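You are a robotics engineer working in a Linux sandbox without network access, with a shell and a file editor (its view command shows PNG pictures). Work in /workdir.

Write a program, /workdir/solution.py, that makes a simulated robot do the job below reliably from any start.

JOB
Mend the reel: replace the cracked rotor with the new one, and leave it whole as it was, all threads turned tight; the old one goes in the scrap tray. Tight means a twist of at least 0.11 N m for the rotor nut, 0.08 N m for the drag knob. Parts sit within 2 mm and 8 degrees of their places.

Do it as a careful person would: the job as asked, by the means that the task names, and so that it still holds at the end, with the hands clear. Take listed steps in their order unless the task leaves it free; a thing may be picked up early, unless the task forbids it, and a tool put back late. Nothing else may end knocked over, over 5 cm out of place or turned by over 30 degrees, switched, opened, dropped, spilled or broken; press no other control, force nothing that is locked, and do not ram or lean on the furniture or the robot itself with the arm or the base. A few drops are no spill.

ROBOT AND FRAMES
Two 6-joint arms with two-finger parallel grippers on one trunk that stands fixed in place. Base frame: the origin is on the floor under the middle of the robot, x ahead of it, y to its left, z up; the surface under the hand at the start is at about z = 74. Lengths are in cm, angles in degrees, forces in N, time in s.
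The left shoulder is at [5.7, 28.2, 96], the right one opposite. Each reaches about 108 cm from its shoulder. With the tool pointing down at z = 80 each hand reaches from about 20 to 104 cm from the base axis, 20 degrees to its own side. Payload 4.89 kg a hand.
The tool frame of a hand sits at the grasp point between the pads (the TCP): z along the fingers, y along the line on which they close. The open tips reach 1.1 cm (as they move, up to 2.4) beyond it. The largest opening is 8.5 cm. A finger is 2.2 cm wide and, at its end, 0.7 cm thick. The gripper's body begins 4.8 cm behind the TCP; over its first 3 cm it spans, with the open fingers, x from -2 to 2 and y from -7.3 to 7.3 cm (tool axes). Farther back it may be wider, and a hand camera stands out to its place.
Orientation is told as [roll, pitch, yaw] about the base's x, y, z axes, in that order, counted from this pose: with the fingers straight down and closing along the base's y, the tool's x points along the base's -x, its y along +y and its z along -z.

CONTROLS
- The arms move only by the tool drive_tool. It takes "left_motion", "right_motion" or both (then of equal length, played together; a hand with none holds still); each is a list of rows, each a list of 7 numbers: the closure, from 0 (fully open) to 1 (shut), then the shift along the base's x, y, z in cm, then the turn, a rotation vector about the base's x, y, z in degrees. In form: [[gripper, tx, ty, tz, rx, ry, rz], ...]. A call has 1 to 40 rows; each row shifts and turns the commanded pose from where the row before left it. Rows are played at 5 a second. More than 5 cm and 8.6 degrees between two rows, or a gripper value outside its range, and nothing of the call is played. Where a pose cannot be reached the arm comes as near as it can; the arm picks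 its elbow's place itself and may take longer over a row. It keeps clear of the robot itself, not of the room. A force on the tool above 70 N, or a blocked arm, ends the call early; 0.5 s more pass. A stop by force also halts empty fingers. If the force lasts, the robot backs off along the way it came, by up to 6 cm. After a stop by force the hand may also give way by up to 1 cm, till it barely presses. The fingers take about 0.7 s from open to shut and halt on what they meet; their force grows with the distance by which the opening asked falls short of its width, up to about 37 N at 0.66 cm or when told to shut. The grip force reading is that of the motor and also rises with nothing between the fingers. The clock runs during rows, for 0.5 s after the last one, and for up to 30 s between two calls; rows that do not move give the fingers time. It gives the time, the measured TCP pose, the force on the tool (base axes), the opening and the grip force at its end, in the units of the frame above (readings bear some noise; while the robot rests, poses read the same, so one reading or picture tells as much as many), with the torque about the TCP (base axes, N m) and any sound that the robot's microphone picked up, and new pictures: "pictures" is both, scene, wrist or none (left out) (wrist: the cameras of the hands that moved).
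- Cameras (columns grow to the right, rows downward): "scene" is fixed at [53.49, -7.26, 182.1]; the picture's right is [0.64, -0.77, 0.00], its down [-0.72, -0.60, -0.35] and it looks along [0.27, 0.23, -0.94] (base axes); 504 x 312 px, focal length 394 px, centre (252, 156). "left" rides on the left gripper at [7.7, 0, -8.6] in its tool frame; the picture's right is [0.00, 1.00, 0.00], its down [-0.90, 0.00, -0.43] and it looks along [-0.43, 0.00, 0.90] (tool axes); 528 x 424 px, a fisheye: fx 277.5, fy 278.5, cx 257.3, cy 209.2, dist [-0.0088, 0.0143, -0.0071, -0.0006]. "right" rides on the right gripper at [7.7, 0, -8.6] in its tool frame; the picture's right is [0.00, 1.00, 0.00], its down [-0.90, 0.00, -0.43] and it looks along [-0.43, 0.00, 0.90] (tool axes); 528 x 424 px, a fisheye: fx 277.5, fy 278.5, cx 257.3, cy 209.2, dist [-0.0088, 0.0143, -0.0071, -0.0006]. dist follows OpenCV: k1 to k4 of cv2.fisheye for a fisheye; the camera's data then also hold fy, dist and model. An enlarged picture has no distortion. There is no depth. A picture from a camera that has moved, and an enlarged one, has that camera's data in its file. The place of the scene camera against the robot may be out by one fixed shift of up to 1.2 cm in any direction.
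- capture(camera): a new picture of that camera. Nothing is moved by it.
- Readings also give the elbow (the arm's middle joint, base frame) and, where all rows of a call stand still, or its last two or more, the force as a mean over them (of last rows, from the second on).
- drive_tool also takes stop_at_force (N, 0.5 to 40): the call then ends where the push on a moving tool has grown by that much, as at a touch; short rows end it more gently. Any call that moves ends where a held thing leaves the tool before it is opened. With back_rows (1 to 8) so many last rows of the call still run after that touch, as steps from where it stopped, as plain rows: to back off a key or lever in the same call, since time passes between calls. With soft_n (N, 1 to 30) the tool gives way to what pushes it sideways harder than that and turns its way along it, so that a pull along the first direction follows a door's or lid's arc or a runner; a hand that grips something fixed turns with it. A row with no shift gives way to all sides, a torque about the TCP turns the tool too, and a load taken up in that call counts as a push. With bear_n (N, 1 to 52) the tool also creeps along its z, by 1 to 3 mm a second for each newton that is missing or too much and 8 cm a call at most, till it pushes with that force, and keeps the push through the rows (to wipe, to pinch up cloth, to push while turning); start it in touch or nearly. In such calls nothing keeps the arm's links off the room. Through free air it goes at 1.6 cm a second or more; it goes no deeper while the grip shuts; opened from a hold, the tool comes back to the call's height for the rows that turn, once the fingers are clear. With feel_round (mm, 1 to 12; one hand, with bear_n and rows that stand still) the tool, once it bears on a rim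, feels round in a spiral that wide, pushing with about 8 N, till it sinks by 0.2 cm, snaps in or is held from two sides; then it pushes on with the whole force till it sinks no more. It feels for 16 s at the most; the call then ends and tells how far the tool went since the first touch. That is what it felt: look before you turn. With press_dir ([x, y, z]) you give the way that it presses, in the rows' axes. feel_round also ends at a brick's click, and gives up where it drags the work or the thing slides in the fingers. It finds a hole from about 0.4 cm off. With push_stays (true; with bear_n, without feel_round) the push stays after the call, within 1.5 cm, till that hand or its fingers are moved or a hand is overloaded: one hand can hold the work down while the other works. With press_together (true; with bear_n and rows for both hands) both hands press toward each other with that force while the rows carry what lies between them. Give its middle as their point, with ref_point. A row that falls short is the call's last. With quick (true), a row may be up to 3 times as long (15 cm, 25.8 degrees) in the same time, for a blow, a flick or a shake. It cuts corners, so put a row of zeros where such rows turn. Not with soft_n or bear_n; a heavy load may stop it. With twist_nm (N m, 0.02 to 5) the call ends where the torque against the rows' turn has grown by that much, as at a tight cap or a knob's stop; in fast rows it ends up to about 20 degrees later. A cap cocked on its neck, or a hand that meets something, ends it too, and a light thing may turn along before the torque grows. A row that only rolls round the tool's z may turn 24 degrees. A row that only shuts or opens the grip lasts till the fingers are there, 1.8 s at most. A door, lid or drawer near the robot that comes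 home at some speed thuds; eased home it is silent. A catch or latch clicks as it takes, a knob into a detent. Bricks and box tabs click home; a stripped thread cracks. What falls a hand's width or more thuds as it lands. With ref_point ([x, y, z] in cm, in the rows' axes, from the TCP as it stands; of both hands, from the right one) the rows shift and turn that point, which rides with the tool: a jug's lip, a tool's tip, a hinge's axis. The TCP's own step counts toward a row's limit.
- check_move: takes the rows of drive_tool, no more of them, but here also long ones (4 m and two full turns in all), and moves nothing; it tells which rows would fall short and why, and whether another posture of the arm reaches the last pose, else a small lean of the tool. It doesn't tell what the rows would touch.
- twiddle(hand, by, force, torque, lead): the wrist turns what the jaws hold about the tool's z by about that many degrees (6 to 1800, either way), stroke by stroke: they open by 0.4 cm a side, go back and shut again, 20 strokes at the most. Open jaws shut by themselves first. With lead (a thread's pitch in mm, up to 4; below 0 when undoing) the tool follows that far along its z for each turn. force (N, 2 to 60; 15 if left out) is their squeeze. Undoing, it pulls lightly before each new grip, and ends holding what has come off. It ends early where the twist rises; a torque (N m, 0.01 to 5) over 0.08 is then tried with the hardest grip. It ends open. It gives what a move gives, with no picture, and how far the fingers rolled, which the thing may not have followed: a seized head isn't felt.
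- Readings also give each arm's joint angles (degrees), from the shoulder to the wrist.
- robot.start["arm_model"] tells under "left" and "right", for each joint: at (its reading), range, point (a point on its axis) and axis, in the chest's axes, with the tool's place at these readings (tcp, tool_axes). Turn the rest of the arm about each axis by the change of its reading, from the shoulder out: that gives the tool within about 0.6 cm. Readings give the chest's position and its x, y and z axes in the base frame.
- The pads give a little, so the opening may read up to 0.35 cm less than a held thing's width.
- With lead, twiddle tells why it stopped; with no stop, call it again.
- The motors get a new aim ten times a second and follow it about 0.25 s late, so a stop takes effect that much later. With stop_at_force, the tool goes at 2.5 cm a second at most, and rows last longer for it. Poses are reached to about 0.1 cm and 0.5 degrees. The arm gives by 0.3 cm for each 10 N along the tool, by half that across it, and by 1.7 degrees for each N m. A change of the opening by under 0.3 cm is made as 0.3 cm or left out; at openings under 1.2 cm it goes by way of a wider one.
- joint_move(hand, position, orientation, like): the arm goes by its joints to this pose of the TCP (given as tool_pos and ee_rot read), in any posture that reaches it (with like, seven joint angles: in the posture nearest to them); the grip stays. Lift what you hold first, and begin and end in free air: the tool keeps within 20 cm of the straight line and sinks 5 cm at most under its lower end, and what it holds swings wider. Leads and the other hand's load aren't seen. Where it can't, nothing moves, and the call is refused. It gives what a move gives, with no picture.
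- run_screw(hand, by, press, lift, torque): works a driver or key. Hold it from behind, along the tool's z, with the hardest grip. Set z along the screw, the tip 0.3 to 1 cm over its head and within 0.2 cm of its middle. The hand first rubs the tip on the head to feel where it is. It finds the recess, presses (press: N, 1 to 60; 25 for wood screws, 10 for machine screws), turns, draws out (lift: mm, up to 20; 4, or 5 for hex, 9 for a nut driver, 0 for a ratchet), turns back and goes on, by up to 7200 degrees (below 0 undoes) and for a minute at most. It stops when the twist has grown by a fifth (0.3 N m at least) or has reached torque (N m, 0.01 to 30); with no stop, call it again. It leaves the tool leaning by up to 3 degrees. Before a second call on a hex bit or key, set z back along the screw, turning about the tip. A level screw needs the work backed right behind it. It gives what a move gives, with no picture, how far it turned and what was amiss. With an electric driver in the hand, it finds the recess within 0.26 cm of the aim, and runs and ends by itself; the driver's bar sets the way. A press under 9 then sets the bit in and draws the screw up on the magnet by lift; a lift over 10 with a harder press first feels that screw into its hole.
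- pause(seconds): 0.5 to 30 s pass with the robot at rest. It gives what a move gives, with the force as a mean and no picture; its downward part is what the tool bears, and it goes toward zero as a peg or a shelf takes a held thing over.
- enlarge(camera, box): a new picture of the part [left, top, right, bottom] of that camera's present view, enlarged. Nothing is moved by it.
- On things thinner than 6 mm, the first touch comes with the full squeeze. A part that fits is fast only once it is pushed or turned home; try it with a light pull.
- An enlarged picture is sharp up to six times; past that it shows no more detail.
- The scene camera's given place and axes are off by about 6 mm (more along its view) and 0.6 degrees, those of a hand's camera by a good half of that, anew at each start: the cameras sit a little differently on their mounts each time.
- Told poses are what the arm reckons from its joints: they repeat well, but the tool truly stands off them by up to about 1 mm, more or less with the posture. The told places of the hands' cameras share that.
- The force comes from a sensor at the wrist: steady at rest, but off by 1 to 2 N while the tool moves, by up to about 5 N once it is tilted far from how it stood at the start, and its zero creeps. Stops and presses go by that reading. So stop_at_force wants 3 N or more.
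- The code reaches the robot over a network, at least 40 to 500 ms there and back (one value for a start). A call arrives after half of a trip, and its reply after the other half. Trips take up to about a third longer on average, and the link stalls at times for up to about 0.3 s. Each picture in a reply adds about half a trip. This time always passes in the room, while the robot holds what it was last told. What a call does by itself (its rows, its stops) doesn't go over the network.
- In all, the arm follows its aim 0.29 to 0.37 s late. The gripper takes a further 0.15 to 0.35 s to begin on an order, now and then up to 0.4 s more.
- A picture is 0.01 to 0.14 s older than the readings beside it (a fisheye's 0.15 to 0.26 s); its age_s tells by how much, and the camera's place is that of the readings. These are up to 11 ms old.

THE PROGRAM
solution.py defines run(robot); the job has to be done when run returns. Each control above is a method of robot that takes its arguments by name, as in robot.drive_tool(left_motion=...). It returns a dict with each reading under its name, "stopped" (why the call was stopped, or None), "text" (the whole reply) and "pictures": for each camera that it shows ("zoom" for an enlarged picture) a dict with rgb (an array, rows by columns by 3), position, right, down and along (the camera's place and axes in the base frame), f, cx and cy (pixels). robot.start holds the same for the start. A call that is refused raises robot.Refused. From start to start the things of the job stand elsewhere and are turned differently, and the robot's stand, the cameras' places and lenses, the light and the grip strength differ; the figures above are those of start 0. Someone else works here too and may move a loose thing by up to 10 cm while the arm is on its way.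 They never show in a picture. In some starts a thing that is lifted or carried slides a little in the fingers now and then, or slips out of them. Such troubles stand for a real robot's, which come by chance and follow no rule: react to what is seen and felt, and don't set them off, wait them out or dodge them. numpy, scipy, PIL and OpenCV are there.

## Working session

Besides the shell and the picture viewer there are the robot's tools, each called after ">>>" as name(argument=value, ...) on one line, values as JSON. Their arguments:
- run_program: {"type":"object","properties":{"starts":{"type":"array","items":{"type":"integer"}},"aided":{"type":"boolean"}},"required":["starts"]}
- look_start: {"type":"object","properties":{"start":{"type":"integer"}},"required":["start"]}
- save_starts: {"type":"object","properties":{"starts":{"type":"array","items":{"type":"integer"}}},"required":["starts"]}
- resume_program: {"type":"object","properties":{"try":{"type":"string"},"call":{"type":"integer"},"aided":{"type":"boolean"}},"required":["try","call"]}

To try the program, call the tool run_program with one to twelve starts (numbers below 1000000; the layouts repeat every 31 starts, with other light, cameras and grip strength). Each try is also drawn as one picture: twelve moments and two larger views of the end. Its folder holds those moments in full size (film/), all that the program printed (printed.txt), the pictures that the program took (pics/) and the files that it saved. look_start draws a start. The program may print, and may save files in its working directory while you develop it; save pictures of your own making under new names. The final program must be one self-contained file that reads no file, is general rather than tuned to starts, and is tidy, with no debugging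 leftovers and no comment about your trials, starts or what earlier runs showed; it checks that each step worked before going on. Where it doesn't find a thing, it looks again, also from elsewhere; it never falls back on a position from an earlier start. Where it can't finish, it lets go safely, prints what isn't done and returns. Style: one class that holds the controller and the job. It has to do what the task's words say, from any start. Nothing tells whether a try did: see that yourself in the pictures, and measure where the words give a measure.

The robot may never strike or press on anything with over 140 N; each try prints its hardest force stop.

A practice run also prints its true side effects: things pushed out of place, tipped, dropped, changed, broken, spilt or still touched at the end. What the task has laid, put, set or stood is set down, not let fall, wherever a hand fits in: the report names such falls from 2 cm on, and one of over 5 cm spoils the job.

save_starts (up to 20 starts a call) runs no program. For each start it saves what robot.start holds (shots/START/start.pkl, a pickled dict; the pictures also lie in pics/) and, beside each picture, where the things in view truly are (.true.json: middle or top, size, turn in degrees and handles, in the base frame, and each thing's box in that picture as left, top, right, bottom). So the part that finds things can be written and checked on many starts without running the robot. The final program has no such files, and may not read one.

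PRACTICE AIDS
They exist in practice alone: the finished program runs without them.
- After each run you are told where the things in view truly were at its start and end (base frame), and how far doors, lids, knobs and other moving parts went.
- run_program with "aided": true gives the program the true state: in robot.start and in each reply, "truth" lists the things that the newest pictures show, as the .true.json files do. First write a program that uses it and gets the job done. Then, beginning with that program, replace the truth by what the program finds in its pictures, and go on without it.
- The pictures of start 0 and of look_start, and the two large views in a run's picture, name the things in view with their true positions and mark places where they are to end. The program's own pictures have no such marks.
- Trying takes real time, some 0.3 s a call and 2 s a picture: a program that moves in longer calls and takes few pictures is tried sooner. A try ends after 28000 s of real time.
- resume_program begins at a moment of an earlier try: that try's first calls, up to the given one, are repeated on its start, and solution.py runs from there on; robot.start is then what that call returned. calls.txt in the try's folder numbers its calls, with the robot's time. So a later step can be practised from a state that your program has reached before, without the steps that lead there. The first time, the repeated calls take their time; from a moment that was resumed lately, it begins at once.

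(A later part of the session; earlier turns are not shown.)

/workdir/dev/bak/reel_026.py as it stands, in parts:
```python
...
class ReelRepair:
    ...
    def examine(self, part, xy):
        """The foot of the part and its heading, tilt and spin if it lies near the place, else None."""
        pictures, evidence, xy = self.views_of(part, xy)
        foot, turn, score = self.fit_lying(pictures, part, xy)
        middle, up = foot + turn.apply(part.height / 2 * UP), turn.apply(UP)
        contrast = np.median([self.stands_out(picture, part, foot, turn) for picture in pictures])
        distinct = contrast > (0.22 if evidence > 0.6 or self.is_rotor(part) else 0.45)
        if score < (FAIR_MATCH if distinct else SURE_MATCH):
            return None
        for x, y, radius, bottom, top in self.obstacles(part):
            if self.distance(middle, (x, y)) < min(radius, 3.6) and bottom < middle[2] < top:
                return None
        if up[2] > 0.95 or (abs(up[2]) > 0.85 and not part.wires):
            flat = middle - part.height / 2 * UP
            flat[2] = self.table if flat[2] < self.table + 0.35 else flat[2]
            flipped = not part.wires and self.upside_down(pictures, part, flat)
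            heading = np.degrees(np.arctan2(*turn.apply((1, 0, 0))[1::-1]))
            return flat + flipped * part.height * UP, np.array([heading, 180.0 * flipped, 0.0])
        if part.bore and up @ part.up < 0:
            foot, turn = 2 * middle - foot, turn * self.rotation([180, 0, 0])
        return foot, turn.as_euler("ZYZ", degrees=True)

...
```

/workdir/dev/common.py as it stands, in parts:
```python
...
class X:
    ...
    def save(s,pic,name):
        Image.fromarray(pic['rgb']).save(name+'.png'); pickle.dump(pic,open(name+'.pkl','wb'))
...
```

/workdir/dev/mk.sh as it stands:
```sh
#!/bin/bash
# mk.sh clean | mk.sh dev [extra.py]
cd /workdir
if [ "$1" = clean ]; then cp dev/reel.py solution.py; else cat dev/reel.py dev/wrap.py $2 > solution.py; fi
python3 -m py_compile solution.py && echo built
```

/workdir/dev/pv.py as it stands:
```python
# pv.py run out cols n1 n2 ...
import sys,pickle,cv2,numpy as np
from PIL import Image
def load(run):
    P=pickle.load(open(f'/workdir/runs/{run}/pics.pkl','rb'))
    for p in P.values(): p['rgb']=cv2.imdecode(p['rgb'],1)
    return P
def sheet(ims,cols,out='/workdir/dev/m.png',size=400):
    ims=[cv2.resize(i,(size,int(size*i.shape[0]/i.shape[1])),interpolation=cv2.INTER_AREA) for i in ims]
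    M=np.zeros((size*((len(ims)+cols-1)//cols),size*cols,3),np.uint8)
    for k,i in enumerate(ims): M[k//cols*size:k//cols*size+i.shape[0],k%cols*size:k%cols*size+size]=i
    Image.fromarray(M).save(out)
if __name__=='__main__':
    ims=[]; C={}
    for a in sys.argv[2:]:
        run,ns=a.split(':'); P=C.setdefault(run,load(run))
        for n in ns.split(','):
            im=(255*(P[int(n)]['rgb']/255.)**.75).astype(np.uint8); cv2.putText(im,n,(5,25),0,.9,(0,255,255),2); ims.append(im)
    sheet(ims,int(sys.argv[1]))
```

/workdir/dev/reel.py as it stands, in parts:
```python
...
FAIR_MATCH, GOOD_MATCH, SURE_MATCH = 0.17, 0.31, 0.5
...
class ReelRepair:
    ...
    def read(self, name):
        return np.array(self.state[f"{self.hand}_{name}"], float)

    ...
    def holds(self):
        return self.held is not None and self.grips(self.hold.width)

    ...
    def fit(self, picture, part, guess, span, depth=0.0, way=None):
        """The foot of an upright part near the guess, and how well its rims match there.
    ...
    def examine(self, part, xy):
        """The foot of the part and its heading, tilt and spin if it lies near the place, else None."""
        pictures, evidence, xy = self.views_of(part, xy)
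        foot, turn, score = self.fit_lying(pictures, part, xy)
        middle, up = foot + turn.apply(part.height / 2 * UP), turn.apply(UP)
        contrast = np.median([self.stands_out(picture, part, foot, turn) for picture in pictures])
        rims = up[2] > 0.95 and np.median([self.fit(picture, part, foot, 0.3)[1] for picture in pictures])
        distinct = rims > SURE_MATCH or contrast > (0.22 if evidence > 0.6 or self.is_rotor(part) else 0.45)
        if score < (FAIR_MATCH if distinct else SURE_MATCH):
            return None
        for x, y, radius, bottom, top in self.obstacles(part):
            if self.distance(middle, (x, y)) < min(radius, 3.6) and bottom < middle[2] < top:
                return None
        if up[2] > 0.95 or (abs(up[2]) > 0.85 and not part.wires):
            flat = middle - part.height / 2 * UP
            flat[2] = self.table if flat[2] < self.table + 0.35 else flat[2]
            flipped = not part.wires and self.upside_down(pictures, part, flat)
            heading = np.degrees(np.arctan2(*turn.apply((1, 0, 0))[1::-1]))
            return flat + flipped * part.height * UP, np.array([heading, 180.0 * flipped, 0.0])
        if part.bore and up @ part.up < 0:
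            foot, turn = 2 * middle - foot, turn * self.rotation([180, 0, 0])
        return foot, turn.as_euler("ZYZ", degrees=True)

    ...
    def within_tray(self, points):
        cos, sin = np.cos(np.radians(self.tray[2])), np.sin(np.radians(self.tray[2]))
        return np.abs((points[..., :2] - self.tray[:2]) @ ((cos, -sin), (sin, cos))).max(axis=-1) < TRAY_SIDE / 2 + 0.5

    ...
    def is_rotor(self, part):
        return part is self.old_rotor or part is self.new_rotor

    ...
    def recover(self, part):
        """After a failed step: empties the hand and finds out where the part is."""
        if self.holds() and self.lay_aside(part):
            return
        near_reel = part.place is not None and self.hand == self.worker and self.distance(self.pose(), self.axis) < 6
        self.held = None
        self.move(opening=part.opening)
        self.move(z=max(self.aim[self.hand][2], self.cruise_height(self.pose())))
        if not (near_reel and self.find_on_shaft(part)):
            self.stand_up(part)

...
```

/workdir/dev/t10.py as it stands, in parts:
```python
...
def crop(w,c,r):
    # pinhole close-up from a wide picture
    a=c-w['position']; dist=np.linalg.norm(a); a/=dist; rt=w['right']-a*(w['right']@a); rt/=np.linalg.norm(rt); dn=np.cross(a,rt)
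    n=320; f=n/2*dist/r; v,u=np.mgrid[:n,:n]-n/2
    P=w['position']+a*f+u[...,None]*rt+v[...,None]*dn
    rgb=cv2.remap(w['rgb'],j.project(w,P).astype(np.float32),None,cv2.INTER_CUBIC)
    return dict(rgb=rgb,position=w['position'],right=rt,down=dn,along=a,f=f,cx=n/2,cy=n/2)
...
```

```bash
cd /workdir; python3 - <<'EOF'
p='/workdir/dev/reel.py'; s=open(p).read()
s=s.replace('''        rims = up[2] > 0.95 and np.median([self.fit(picture, part, foot, 0.3)[1] for picture in pictures])
        distinct = rims > SURE_MATCH or contrast > (0.22 if evidence > 0.6 or self.is_rotor(part) else 0.45)
        if score < (FAIR_MATCH if distinct else SURE_MATCH):
''','''        distinct = contrast > (0.22 if evidence > 0.6 or self.is_rotor(part) else 0.45)
        expected = part is self.old_rotor and self.within_tray(middle)
        if score < (FAIR_MATCH if distinct or expected else SURE_MATCH):
''')
open(p,'w').write(s)
EOF
cp dev/reel.py dev/bak/reel_027.py; for r in runs/027_start*; do echo == $r $(grep -c INJECT $r/log.txt); grep -E "INJECT|LEFT|held thing left|< (stand_up|shift_fallen|seated|unscrew|screw_on|start_thread|slide_on|approach) .*(False)|> shift_fallen" $r/log.txt | sed -E 's/ +/ /g' | cut -c1-70 | sed -E 's/ row.*//; s/,\[.*//' | tr '\n' ';' | cut -c1-900; echo; done
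```

```text
== runs/027_start282 4
 123.2 INJECT drag knob; 340.7 INJECT cracked rotor; 727.7 INJECT rotor nut; 758.8 > shift_fallen (rotor nut; 817.2 > shift_fallen (rotor nut; 873.4 > shift_fallen (rotor nut; 960.9 INJECT rotor nut; 964.4 < slide_on -> False ;

== runs/027_start284 3
 118.6 INJECT drag knob; 330.8 INJECT cracked rotor; 638.3 INJECT spool spacer; 662.0 > shift_fallen (spool spacer; 717.0 > shift_fallen (spool spacer;

== runs/027_start286 2
 322.9 INJECT rotor nut; 465.9 #190 r n2 p[64.69, 18.12, 87.26] e[-0.03, 0.04, -0.01] r[0.1, -; 758.0 INJECT spool spacer; 760.9 < slide_on -> False ;

== runs/027_start288 2
 192.6 INJECT click wheel; 227.9 > shift_fallen (click wheel; 465.2 INJECT cracked rotor;

== runs/027_start291 3
 321.2 INJECT cracked rotor; 340.1 > shift_fallen (cracked rotor; 560.2 INJECT rotor nut; 563.6 < slide_on -> False ; 811.7 INJECT spool spacer;

== runs/027_start292 4
 193.5 #81 l n14 {'stop_at_force': 10} p[81.98, 14.97, 94.22] e[0.01, ; 311.2 INJECT rotor nut; 410.6 INJECT cracked rotor; 456.9 INJECT cracked rotor; 730.4 INJECT click wheel; 733.5 < slide_on -> False ;

== runs/027_start293 4
 131.8 INJECT drag knob; 182.7 INJECT spool; 206.7 > shift_fallen (spool; 263.6 #97 r n15 p[54.4, -3.62, 86.2] e[-0.1, -0.14, 0.07] r[-0.1, -0.; 279.6 > shift_fallen (spool; 363.5 > shift_fallen (spool; 503.3 #180 r n11 p[57.09, -14.52, 84.37] e[0.09, -0.02, 0.02] r[0.0, ; 615.5 INJECT rotor nut; 655.8 INJECT rotor nut; 983.5 #391 r n17 p[65.78, -11.65, 90.39] e[-16.27, -6.62, -7.68] r[0.;1032.6 < approach -> False ;

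== runs/027_start294 1
 141.7 INJECT spool; 161.3 > shift_fallen (spool; 238.9 > shift_fallen (spool;

== runs/027_start295 4
 402.6 INJECT new rotor; 408.2 < slide_on -> False ; 581.0 INJECT click wheel; 584.1 < slide_on -> False ; 691.8 INJECT drag knob; 740.9 INJECT drag knob;

== runs/027_start296 1
 157.8 INJECT spool; 180.7 > shift_fallen (spool; 450.5 #162 l n14 p[50.52, -12.23, 87.11] e[0.02, 0.02, -0.09] r[0.3, ;

== runs/027_start297 4
 375.3 INJECT cracked rotor; 421.1 INJECT cracked rotor; 548.3 INJECT rotor nut; 551.7 < slide_on -> False ; 741.8 INJECT click wheel; 745.0 < slide_on -> False ;

== runs/027_start298 4
 165.3 INJECT spool spacer; 205.5 #92 l n11 p[56.79, -2.95, 84.35] e[0.04, 0.05, 0.03] r[0.0, 0.0; 329.5 INJECT rotor nut; 501.8 INJECT rotor nut; 505.1 < slide_on -> False ; 680.2 INJECT click wheel; 683.3 < slide_on -> False ;
```

View /workdir/runs/027_start293/film.png

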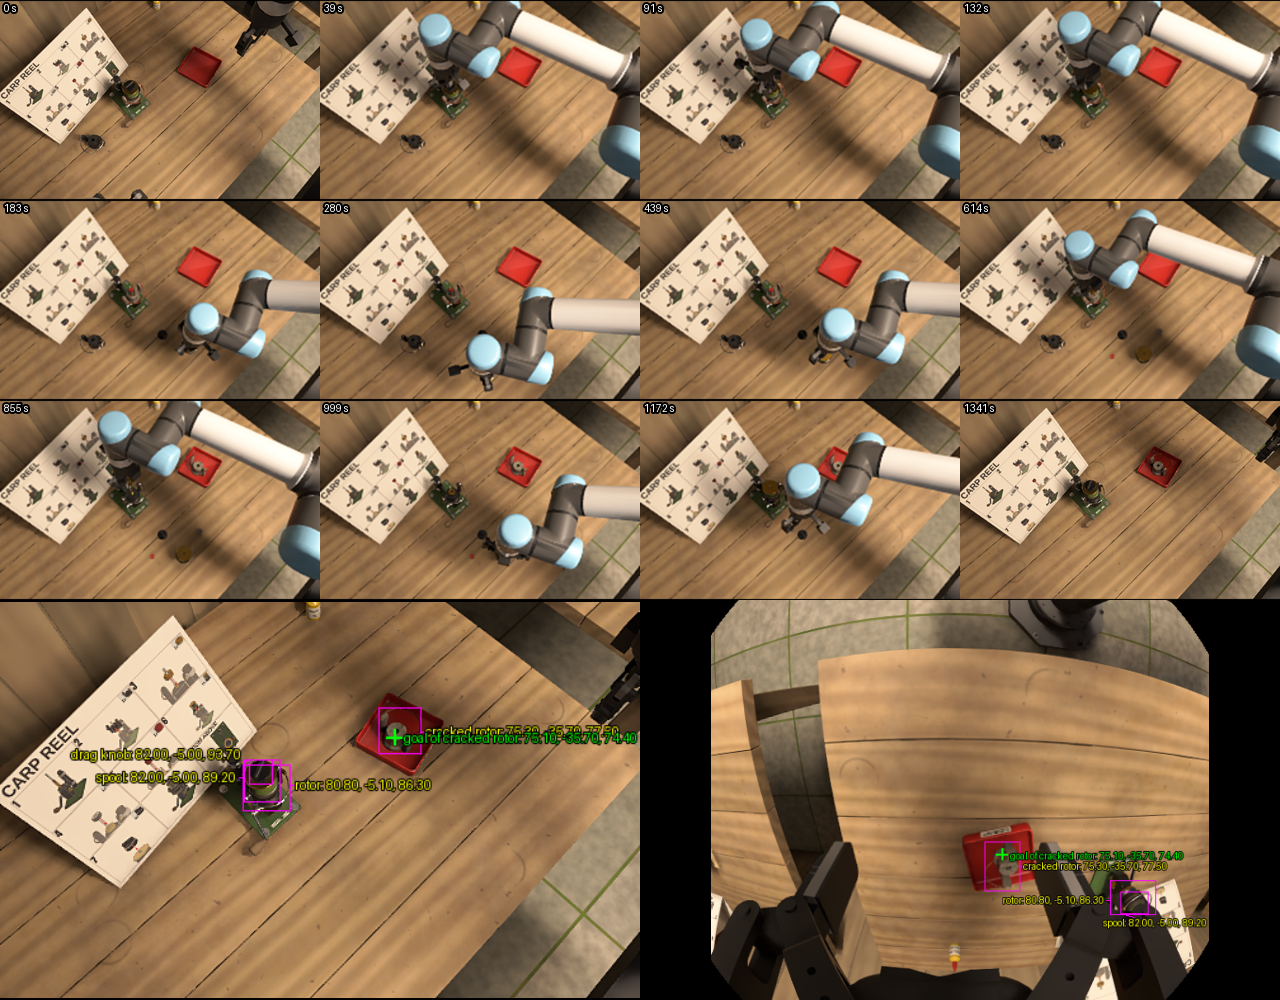

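```bash
cd /workdir; for r in 027_start293 027_start294; do grep -B12 "< fit_lying.*,spool," runs/$r/log.txt | grep -o -E "enlarge.*pic[0-9]+" | sed 's/.*pic//' | tr '\n' ','; echo; done
```

```text
26,27,28,31,32,33,35,36,37,39,40,41,
20,21,22,24,25,26,28,29,30,
```

```bash
cd /workdir; python3 dev/pv.py 3 027_start293:26,27,28,31,32,33 027_start294:20,21,22
```

```text
(no output)
```

View /workdir/dev/m.png

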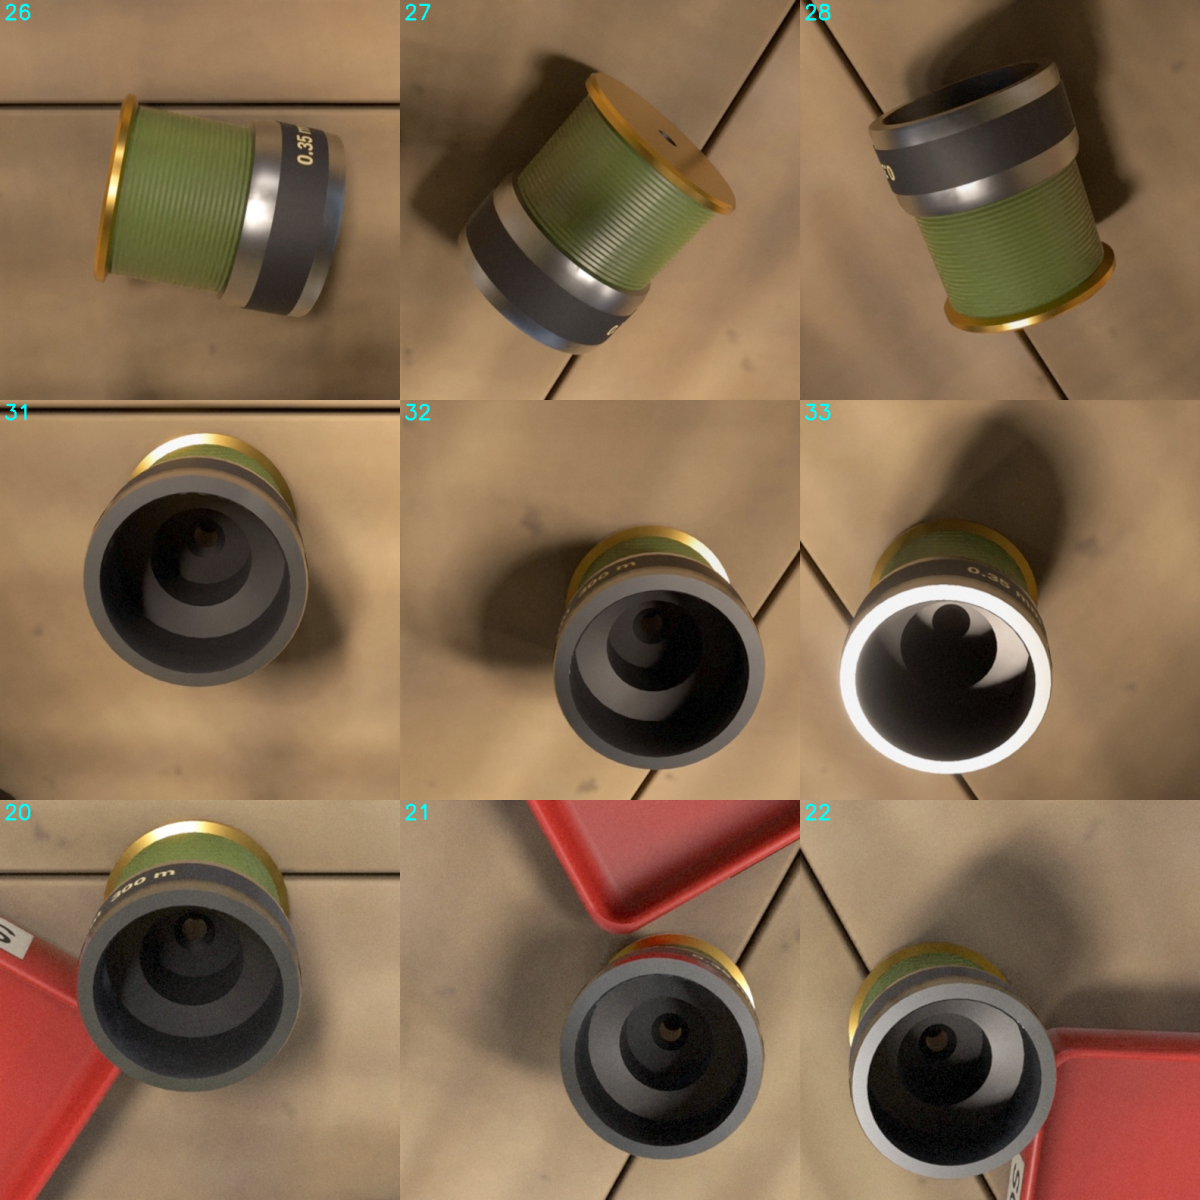

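```bash
cd /workdir; dev/mk.sh clean; python3 -m pyflakes solution.py 2>&1 | head; grep -n -i -E "truth|open\(|pickle|debug|trial" solution.py; md5sum solution.py
```

```text
built
python3.13: No module named pyflakes
33bf77fb5c5cb75e4b078e49524e752d  solution.py
```

>>> run_program(starts=[310,311,312,313,314,315,316,317,318,320,321,324])

```text
start 310: the program ran to its end; ended at 874 s after 416 calls; force stops 0; side effects: none; picture: runs/028_start310/film.png
truly, at the start (base frame, cm): rotor middle [88.2, 21.9, 77.1], turned 13.0 degrees; spool middle [82.0, 15.0, 89.2], turned -90.0 degrees; drag knob middle [82.0, 15.0, 93.7], turned -90.0 degrees; cracked rotor middle [80.7, 15.0, 86.3], turned -90.0 degrees; scrap top [89.0, -13.4, 74.4], turned -119.0 degrees
truly, at the end (base frame, cm): rotor middle [80.7, 15.0, 86.3], turned -89.0 degrees; spool middle [82.0, 15.0, 89.2], turned -85.0 degrees; drag knob middle [82.0, 15.0, 93.7], turned -47.0 degrees; cracked rotor middle [89.1, -13.4, 77.5], turned 0.0 degrees; scrap top [89.0, -13.4, 74.4], turned -119.0 degrees
The reel is mended.

start 311: the program ran to its end; ended at 759 s after 388 calls; force stops 0; side effects: none; picture: runs/028_start311/film.png
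truly, at the start (base frame, cm): rotor middle [79.3, 48.2, 77.1], turned 159.0 degrees; spool middle [82.0, 15.0, 89.2], turned -90.0 degrees; drag knob middle [82.0, 15.0, 93.7], turned -90.0 degrees; cracked rotor middle [80.7, 15.0, 86.3], turned -90.0 degrees; scrap top [81.2, -18.8, 74.4], turned -123.0 degrees
truly, at the end (base frame, cm): rotor middle [80.7, 15.0, 86.3], turned -91.0 degrees; spool middle [82.0, 14.9, 89.2], turned -90.0 degrees; drag knob middle [82.0, 15.0, 93.7], turned -165.0 degrees; cracked rotor middle [81.3, -18.7, 77.5], turned 0.0 degrees; scrap top [81.2, -18.8, 74.4], turned -123.0 degrees
The reel is mended.

start 312: the program ran to its end; ended at 1100 s after 486 calls; force stops 0; side effects: none; picture: runs/028_start312/film.png
truly, at the start (base frame, cm): rotor middle [88.0, 20.9, 77.1], turned -132.0 degrees; spool middle [82.0, 5.0, 89.2], turned -90.0 degrees; drag knob middle [82.0, 5.0, 93.7], turned -90.0 degrees; cracked rotor middle [80.7, 5.0, 86.3], turned -90.0 degrees; scrap top [75.1, -15.5, 74.4], turned -104.0 degrees
truly, at the end (base frame, cm): rotor middle [80.7, 5.0, 86.3], turned -92.0 degrees; spool middle [82.0, 5.0, 89.2], turned 23.0 degrees; drag knob middle [82.0, 5.0, 93.7], turned -174.0 degrees; cracked rotor middle [75.2, -15.6, 77.5], turned 0.0 degrees; scrap top [75.1, -15.5, 74.4], turned -104.0 degrees
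The reel is mended.

start 313: the program ran to its end; ended at 849 s after 369 calls; force stops 0; side effects: none; picture: runs/028_start313/film.png
truly, at the start (base frame, cm): rotor middle [85.1, 26.4, 77.1], turned 82.0 degrees; spool middle [82.0, -5.0, 89.2], turned -90.0 degrees; drag knob middle [82.0, -5.0, 93.7], turned -90.0 degrees; cracked rotor middle [80.7, -5.0, 86.3], turned -90.0 degrees; scrap top [83.1, -25.9, 74.4], turned -114.0 degrees
truly, at the end (base frame, cm): rotor middle [80.7, -4.9, 86.3], turned -92.0 degrees; click wheel middle [82.0, -5.0, 89.0], turned -90.0 degrees; spool middle [82.0, -5.1, 89.2], turned -90.0 degrees; drag knob middle [82.0, -5.0, 93.7], turned -175.0 degrees; cracked rotor middle [83.0, -26.1, 77.5], turned -178.0 degrees; scrap top [83.1, -25.9, 74.4], turned -114.0 degrees
The reel is mended.

start 314: the program ran to its end; ended at 858 s after 368 calls; force stops 0; side effects: none; picture: runs/028_start314/film.png
truly, at the start (base frame, cm): rotor middle [87.4, 13.2, 77.1], turned 63.0 degrees; spool middle [82.0, 5.0, 89.2], turned -90.0 degrees; drag knob middle [82.0, 5.0, 93.7], turned -90.0 degrees; cracked rotor middle [80.7, 5.0, 86.3], turned -90.0 degrees; scrap top [80.4, -24.3, 74.4], turned -92.0 degrees
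truly, at the end (base frame, cm): rotor middle [80.8, 4.9, 86.3], turned -91.0 degrees; spool middle [82.0, 5.0, 89.2], turned -90.0 degrees; drag knob middle [82.0, 5.0, 93.7], turned -178.0 degrees; cracked rotor middle [80.6, -24.5, 77.5], turned -1.0 degrees; scrap top [80.4, -24.3, 74.4], turned -92.0 degrees
The reel is mended.

start 315: the program ran to its end; ended at 886 s after 454 calls; force stops 0; side effects: none; picture: runs/028_start315/film.png
truly, at the start (base frame, cm): rotor middle [86.2, 30.4, 77.1], turned -24.0 degrees; spool middle [82.0, -5.0, 89.2], turned -90.0 degrees; drag knob middle [82.0, -5.0, 93.7], turned -90.0 degrees; cracked rotor middle [80.7, -5.0, 86.3], turned -90.0 degrees; scrap top [64.0, -24.7, 74.4], turned -114.0 degrees; scrap tray middle [64.0, -24.7, 75.5], turned -114.0 degrees
truly, at the end (base frame, cm): rotor middle [80.7, -5.0, 86.3], turned -89.0 degrees; spool middle [82.0, -5.1, 89.2], turned -90.0 degrees; drag knob middle [82.0, -5.0, 93.7], turned -24.0 degrees; cracked rotor middle [64.0, -24.9, 77.5], turned -178.0 degrees; scrap top [64.0, -24.7, 74.4], turned -114.0 degrees; scrap tray middle [64.0, -24.7, 75.5], turned -114.0 degrees
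The reel is mended.

start 316: the program ran to its end; ended at 753 s after 362 calls; force stops 0; side effects: none; picture: runs/028_start316/film.png
truly, at the start (base frame, cm): rotor middle [72.0, 29.7, 77.1], turned -29.0 degrees; spool middle [82.0, 5.0, 89.2], turned -90.0 degrees; drag knob middle [82.0, 5.0, 93.7], turned -90.0 degrees; cracked rotor middle [80.7, 5.0, 86.3], turned -90.0 degrees; scrap top [85.0, -21.0, 74.4], turned -77.0 degrees
truly, at the end (base frame, cm): rotor middle [80.7, 5.0, 86.3], turned -90.0 degrees; spool middle [82.0, 5.0, 89.2], turned -90.0 degrees; drag knob middle [82.0, 5.0, 93.7], turned -178.0 degrees; cracked rotor middle [85.0, -21.0, 77.5], turned -178.0 degrees; scrap top [85.0, -21.0, 74.4], turned -77.0 degrees
The reel is mended.

start 317: the program ran to its end; ended at 875 s after 427 calls; force stops 0; side effects: none; picture: runs/028_start317/film.png
truly, at the start (base frame, cm): rotor middle [77.4, 12.7, 77.1], turned -19.0 degrees; spool middle [82.0, -5.0, 89.2], turned -90.0 degrees; drag knob middle [82.0, -5.0, 93.7], turned -90.0 degrees; cracked rotor middle [80.7, -5.0, 86.3], turned -90.0 degrees; scrap top [66.4, -26.7, 74.4], turned -56.0 degrees; scrap tray middle [66.4, -26.7, 75.5], turned -56.0 degrees
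truly, at the end (base frame, cm): rotor middle [80.7, -5.0, 86.3], turned -89.0 degrees; click wheel middle [82.0, -5.0, 89.0], turned -90.0 degrees; spool spacer middle [82.0, -5.0, 89.9], turned -90.0 degrees; spool middle [82.0, -5.0, 89.2], turned -48.0 degrees; drag knob middle [82.0, -5.0, 93.7], turned -175.0 degrees; cracked rotor middle [66.5, -26.8, 77.5], turned -1.0 degrees; scrap top [66.4, -26.7, 74.4], turned -56.0 degrees; scrap tray middle [66.4, -26.7, 75.5], turned -56.0 degrees
The reel is mended.

start 318: the program ran to its end; ended at 769 s after 366 calls; force stops 0; side effects: none; picture: runs/028_start318/film.png
truly, at the start (base frame, cm): rotor middle [70.5, 26.2, 77.1], turned -163.0 degrees; spool middle [87.0, 15.0, 89.2], turned -90.0 degrees; drag knob middle [87.0, 15.0, 93.7], turned -90.0 degrees; cracked rotor middle [85.7, 15.0, 86.3], turned -90.0 degrees; scrap top [80.3, -4.6, 74.4], turned -53.0 degrees
truly, at the end (base frame, cm): rotor middle [85.7, 15.0, 86.3], turned -92.0 degrees; spool middle [87.0, 15.0, 89.2], turned -87.0 degrees; drag knob middle [87.0, 15.0, 93.7], turned -176.0 degrees; cracked rotor middle [80.2, -4.6, 77.5], turned 0.0 degrees; scrap top [80.3, -4.6, 74.4], turned -53.0 degrees
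The reel is mended.

start 320: the program ran to its end; ended at 862 s after 402 calls; force stops 0; side effects: none; picture: runs/028_start320/film.png
truly, at the start (base frame, cm): rotor middle [64.7, 21.8, 77.1], turned 79.0 degrees; spool middle [82.0, 5.0, 89.2], turned -90.0 degrees; drag knob middle [82.0, 5.0, 93.7], turned -90.0 degrees; cracked rotor middle [80.7, 5.0, 86.3], turned -90.0 degrees; scrap top [76.5, -26.3, 74.4], turned -110.0 degrees
truly, at the end (base frame, cm): rotor middle [80.8, 5.0, 86.3], turned -90.0 degrees; spool middle [82.0, 4.9, 89.2], turned -90.0 degrees; drag knob middle [82.0, 5.0, 93.7], turned -176.0 degrees; cracked rotor middle [76.6, -26.3, 77.5], turned -180.0 degrees; scrap top [76.5, -26.3, 74.4], turned -110.0 degrees
The reel is mended.

start 321: the program ran to its end; ended at 761 s after 363 calls; force stops 0; side effects: none; picture: runs/028_start321/film.png
truly, at the start (base frame, cm): rotor middle [77.0, 41.9, 77.1], turned 150.0 degrees; spool middle [82.0, 5.0, 89.2], turned -90.0 degrees; drag knob middle [82.0, 5.0, 93.7], turned -90.0 degrees; cracked rotor middle [80.7, 5.0, 86.3], turned -90.0 degrees; scrap top [83.5, -27.9, 74.4], turned -123.0 degrees
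truly, at the end (base frame, cm): rotor middle [80.8, 5.0, 86.3], turned -91.0 degrees; spool middle [82.0, 5.0, 89.2], turned -90.0 degrees; drag knob middle [82.0, 5.0, 93.7], turned -169.0 degrees; cracked rotor middle [83.6, -28.0, 77.5], turned 0.0 degrees; scrap top [83.5, -27.9, 74.4], turned -123.0 degrees
The reel is mended.

start 324: the program ran to its end; ended at 853 s after 411 calls; force stops 0; side effects: none; picture: runs/028_start324/film.png
truly, at the start (base frame, cm): rotor middle [80.8, 17.2, 77.1], turned -148.0 degrees; spool middle [82.0, -5.0, 89.2], turned -90.0 degrees; drag knob middle [82.0, -5.0, 93.7], turned -90.0 degrees; cracked rotor middle [80.7, -5.0, 86.3], turned -90.0 degrees; scrap top [75.1, -35.7, 74.4], turned -76.0 degrees; scrap tray middle [75.1, -35.7, 75.5], turned -76.0 degrees
truly, at the end (base frame, cm): rotor middle [80.7, -5.0, 86.3], turned -91.0 degrees; spool middle [82.0, -5.0, 89.2], turned -90.0 degrees; rotor nut middle [82.0, -5.0, 87.7], turned 169.0 degrees; drag knob middle [82.0, -5.0, 93.7], turned -54.0 degrees; cracked rotor middle [75.3, -35.8, 77.5], turned 0.0 degrees; scrap top [75.1, -35.7, 74.4], turned -76.0 degrees
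The reel is mended.
```

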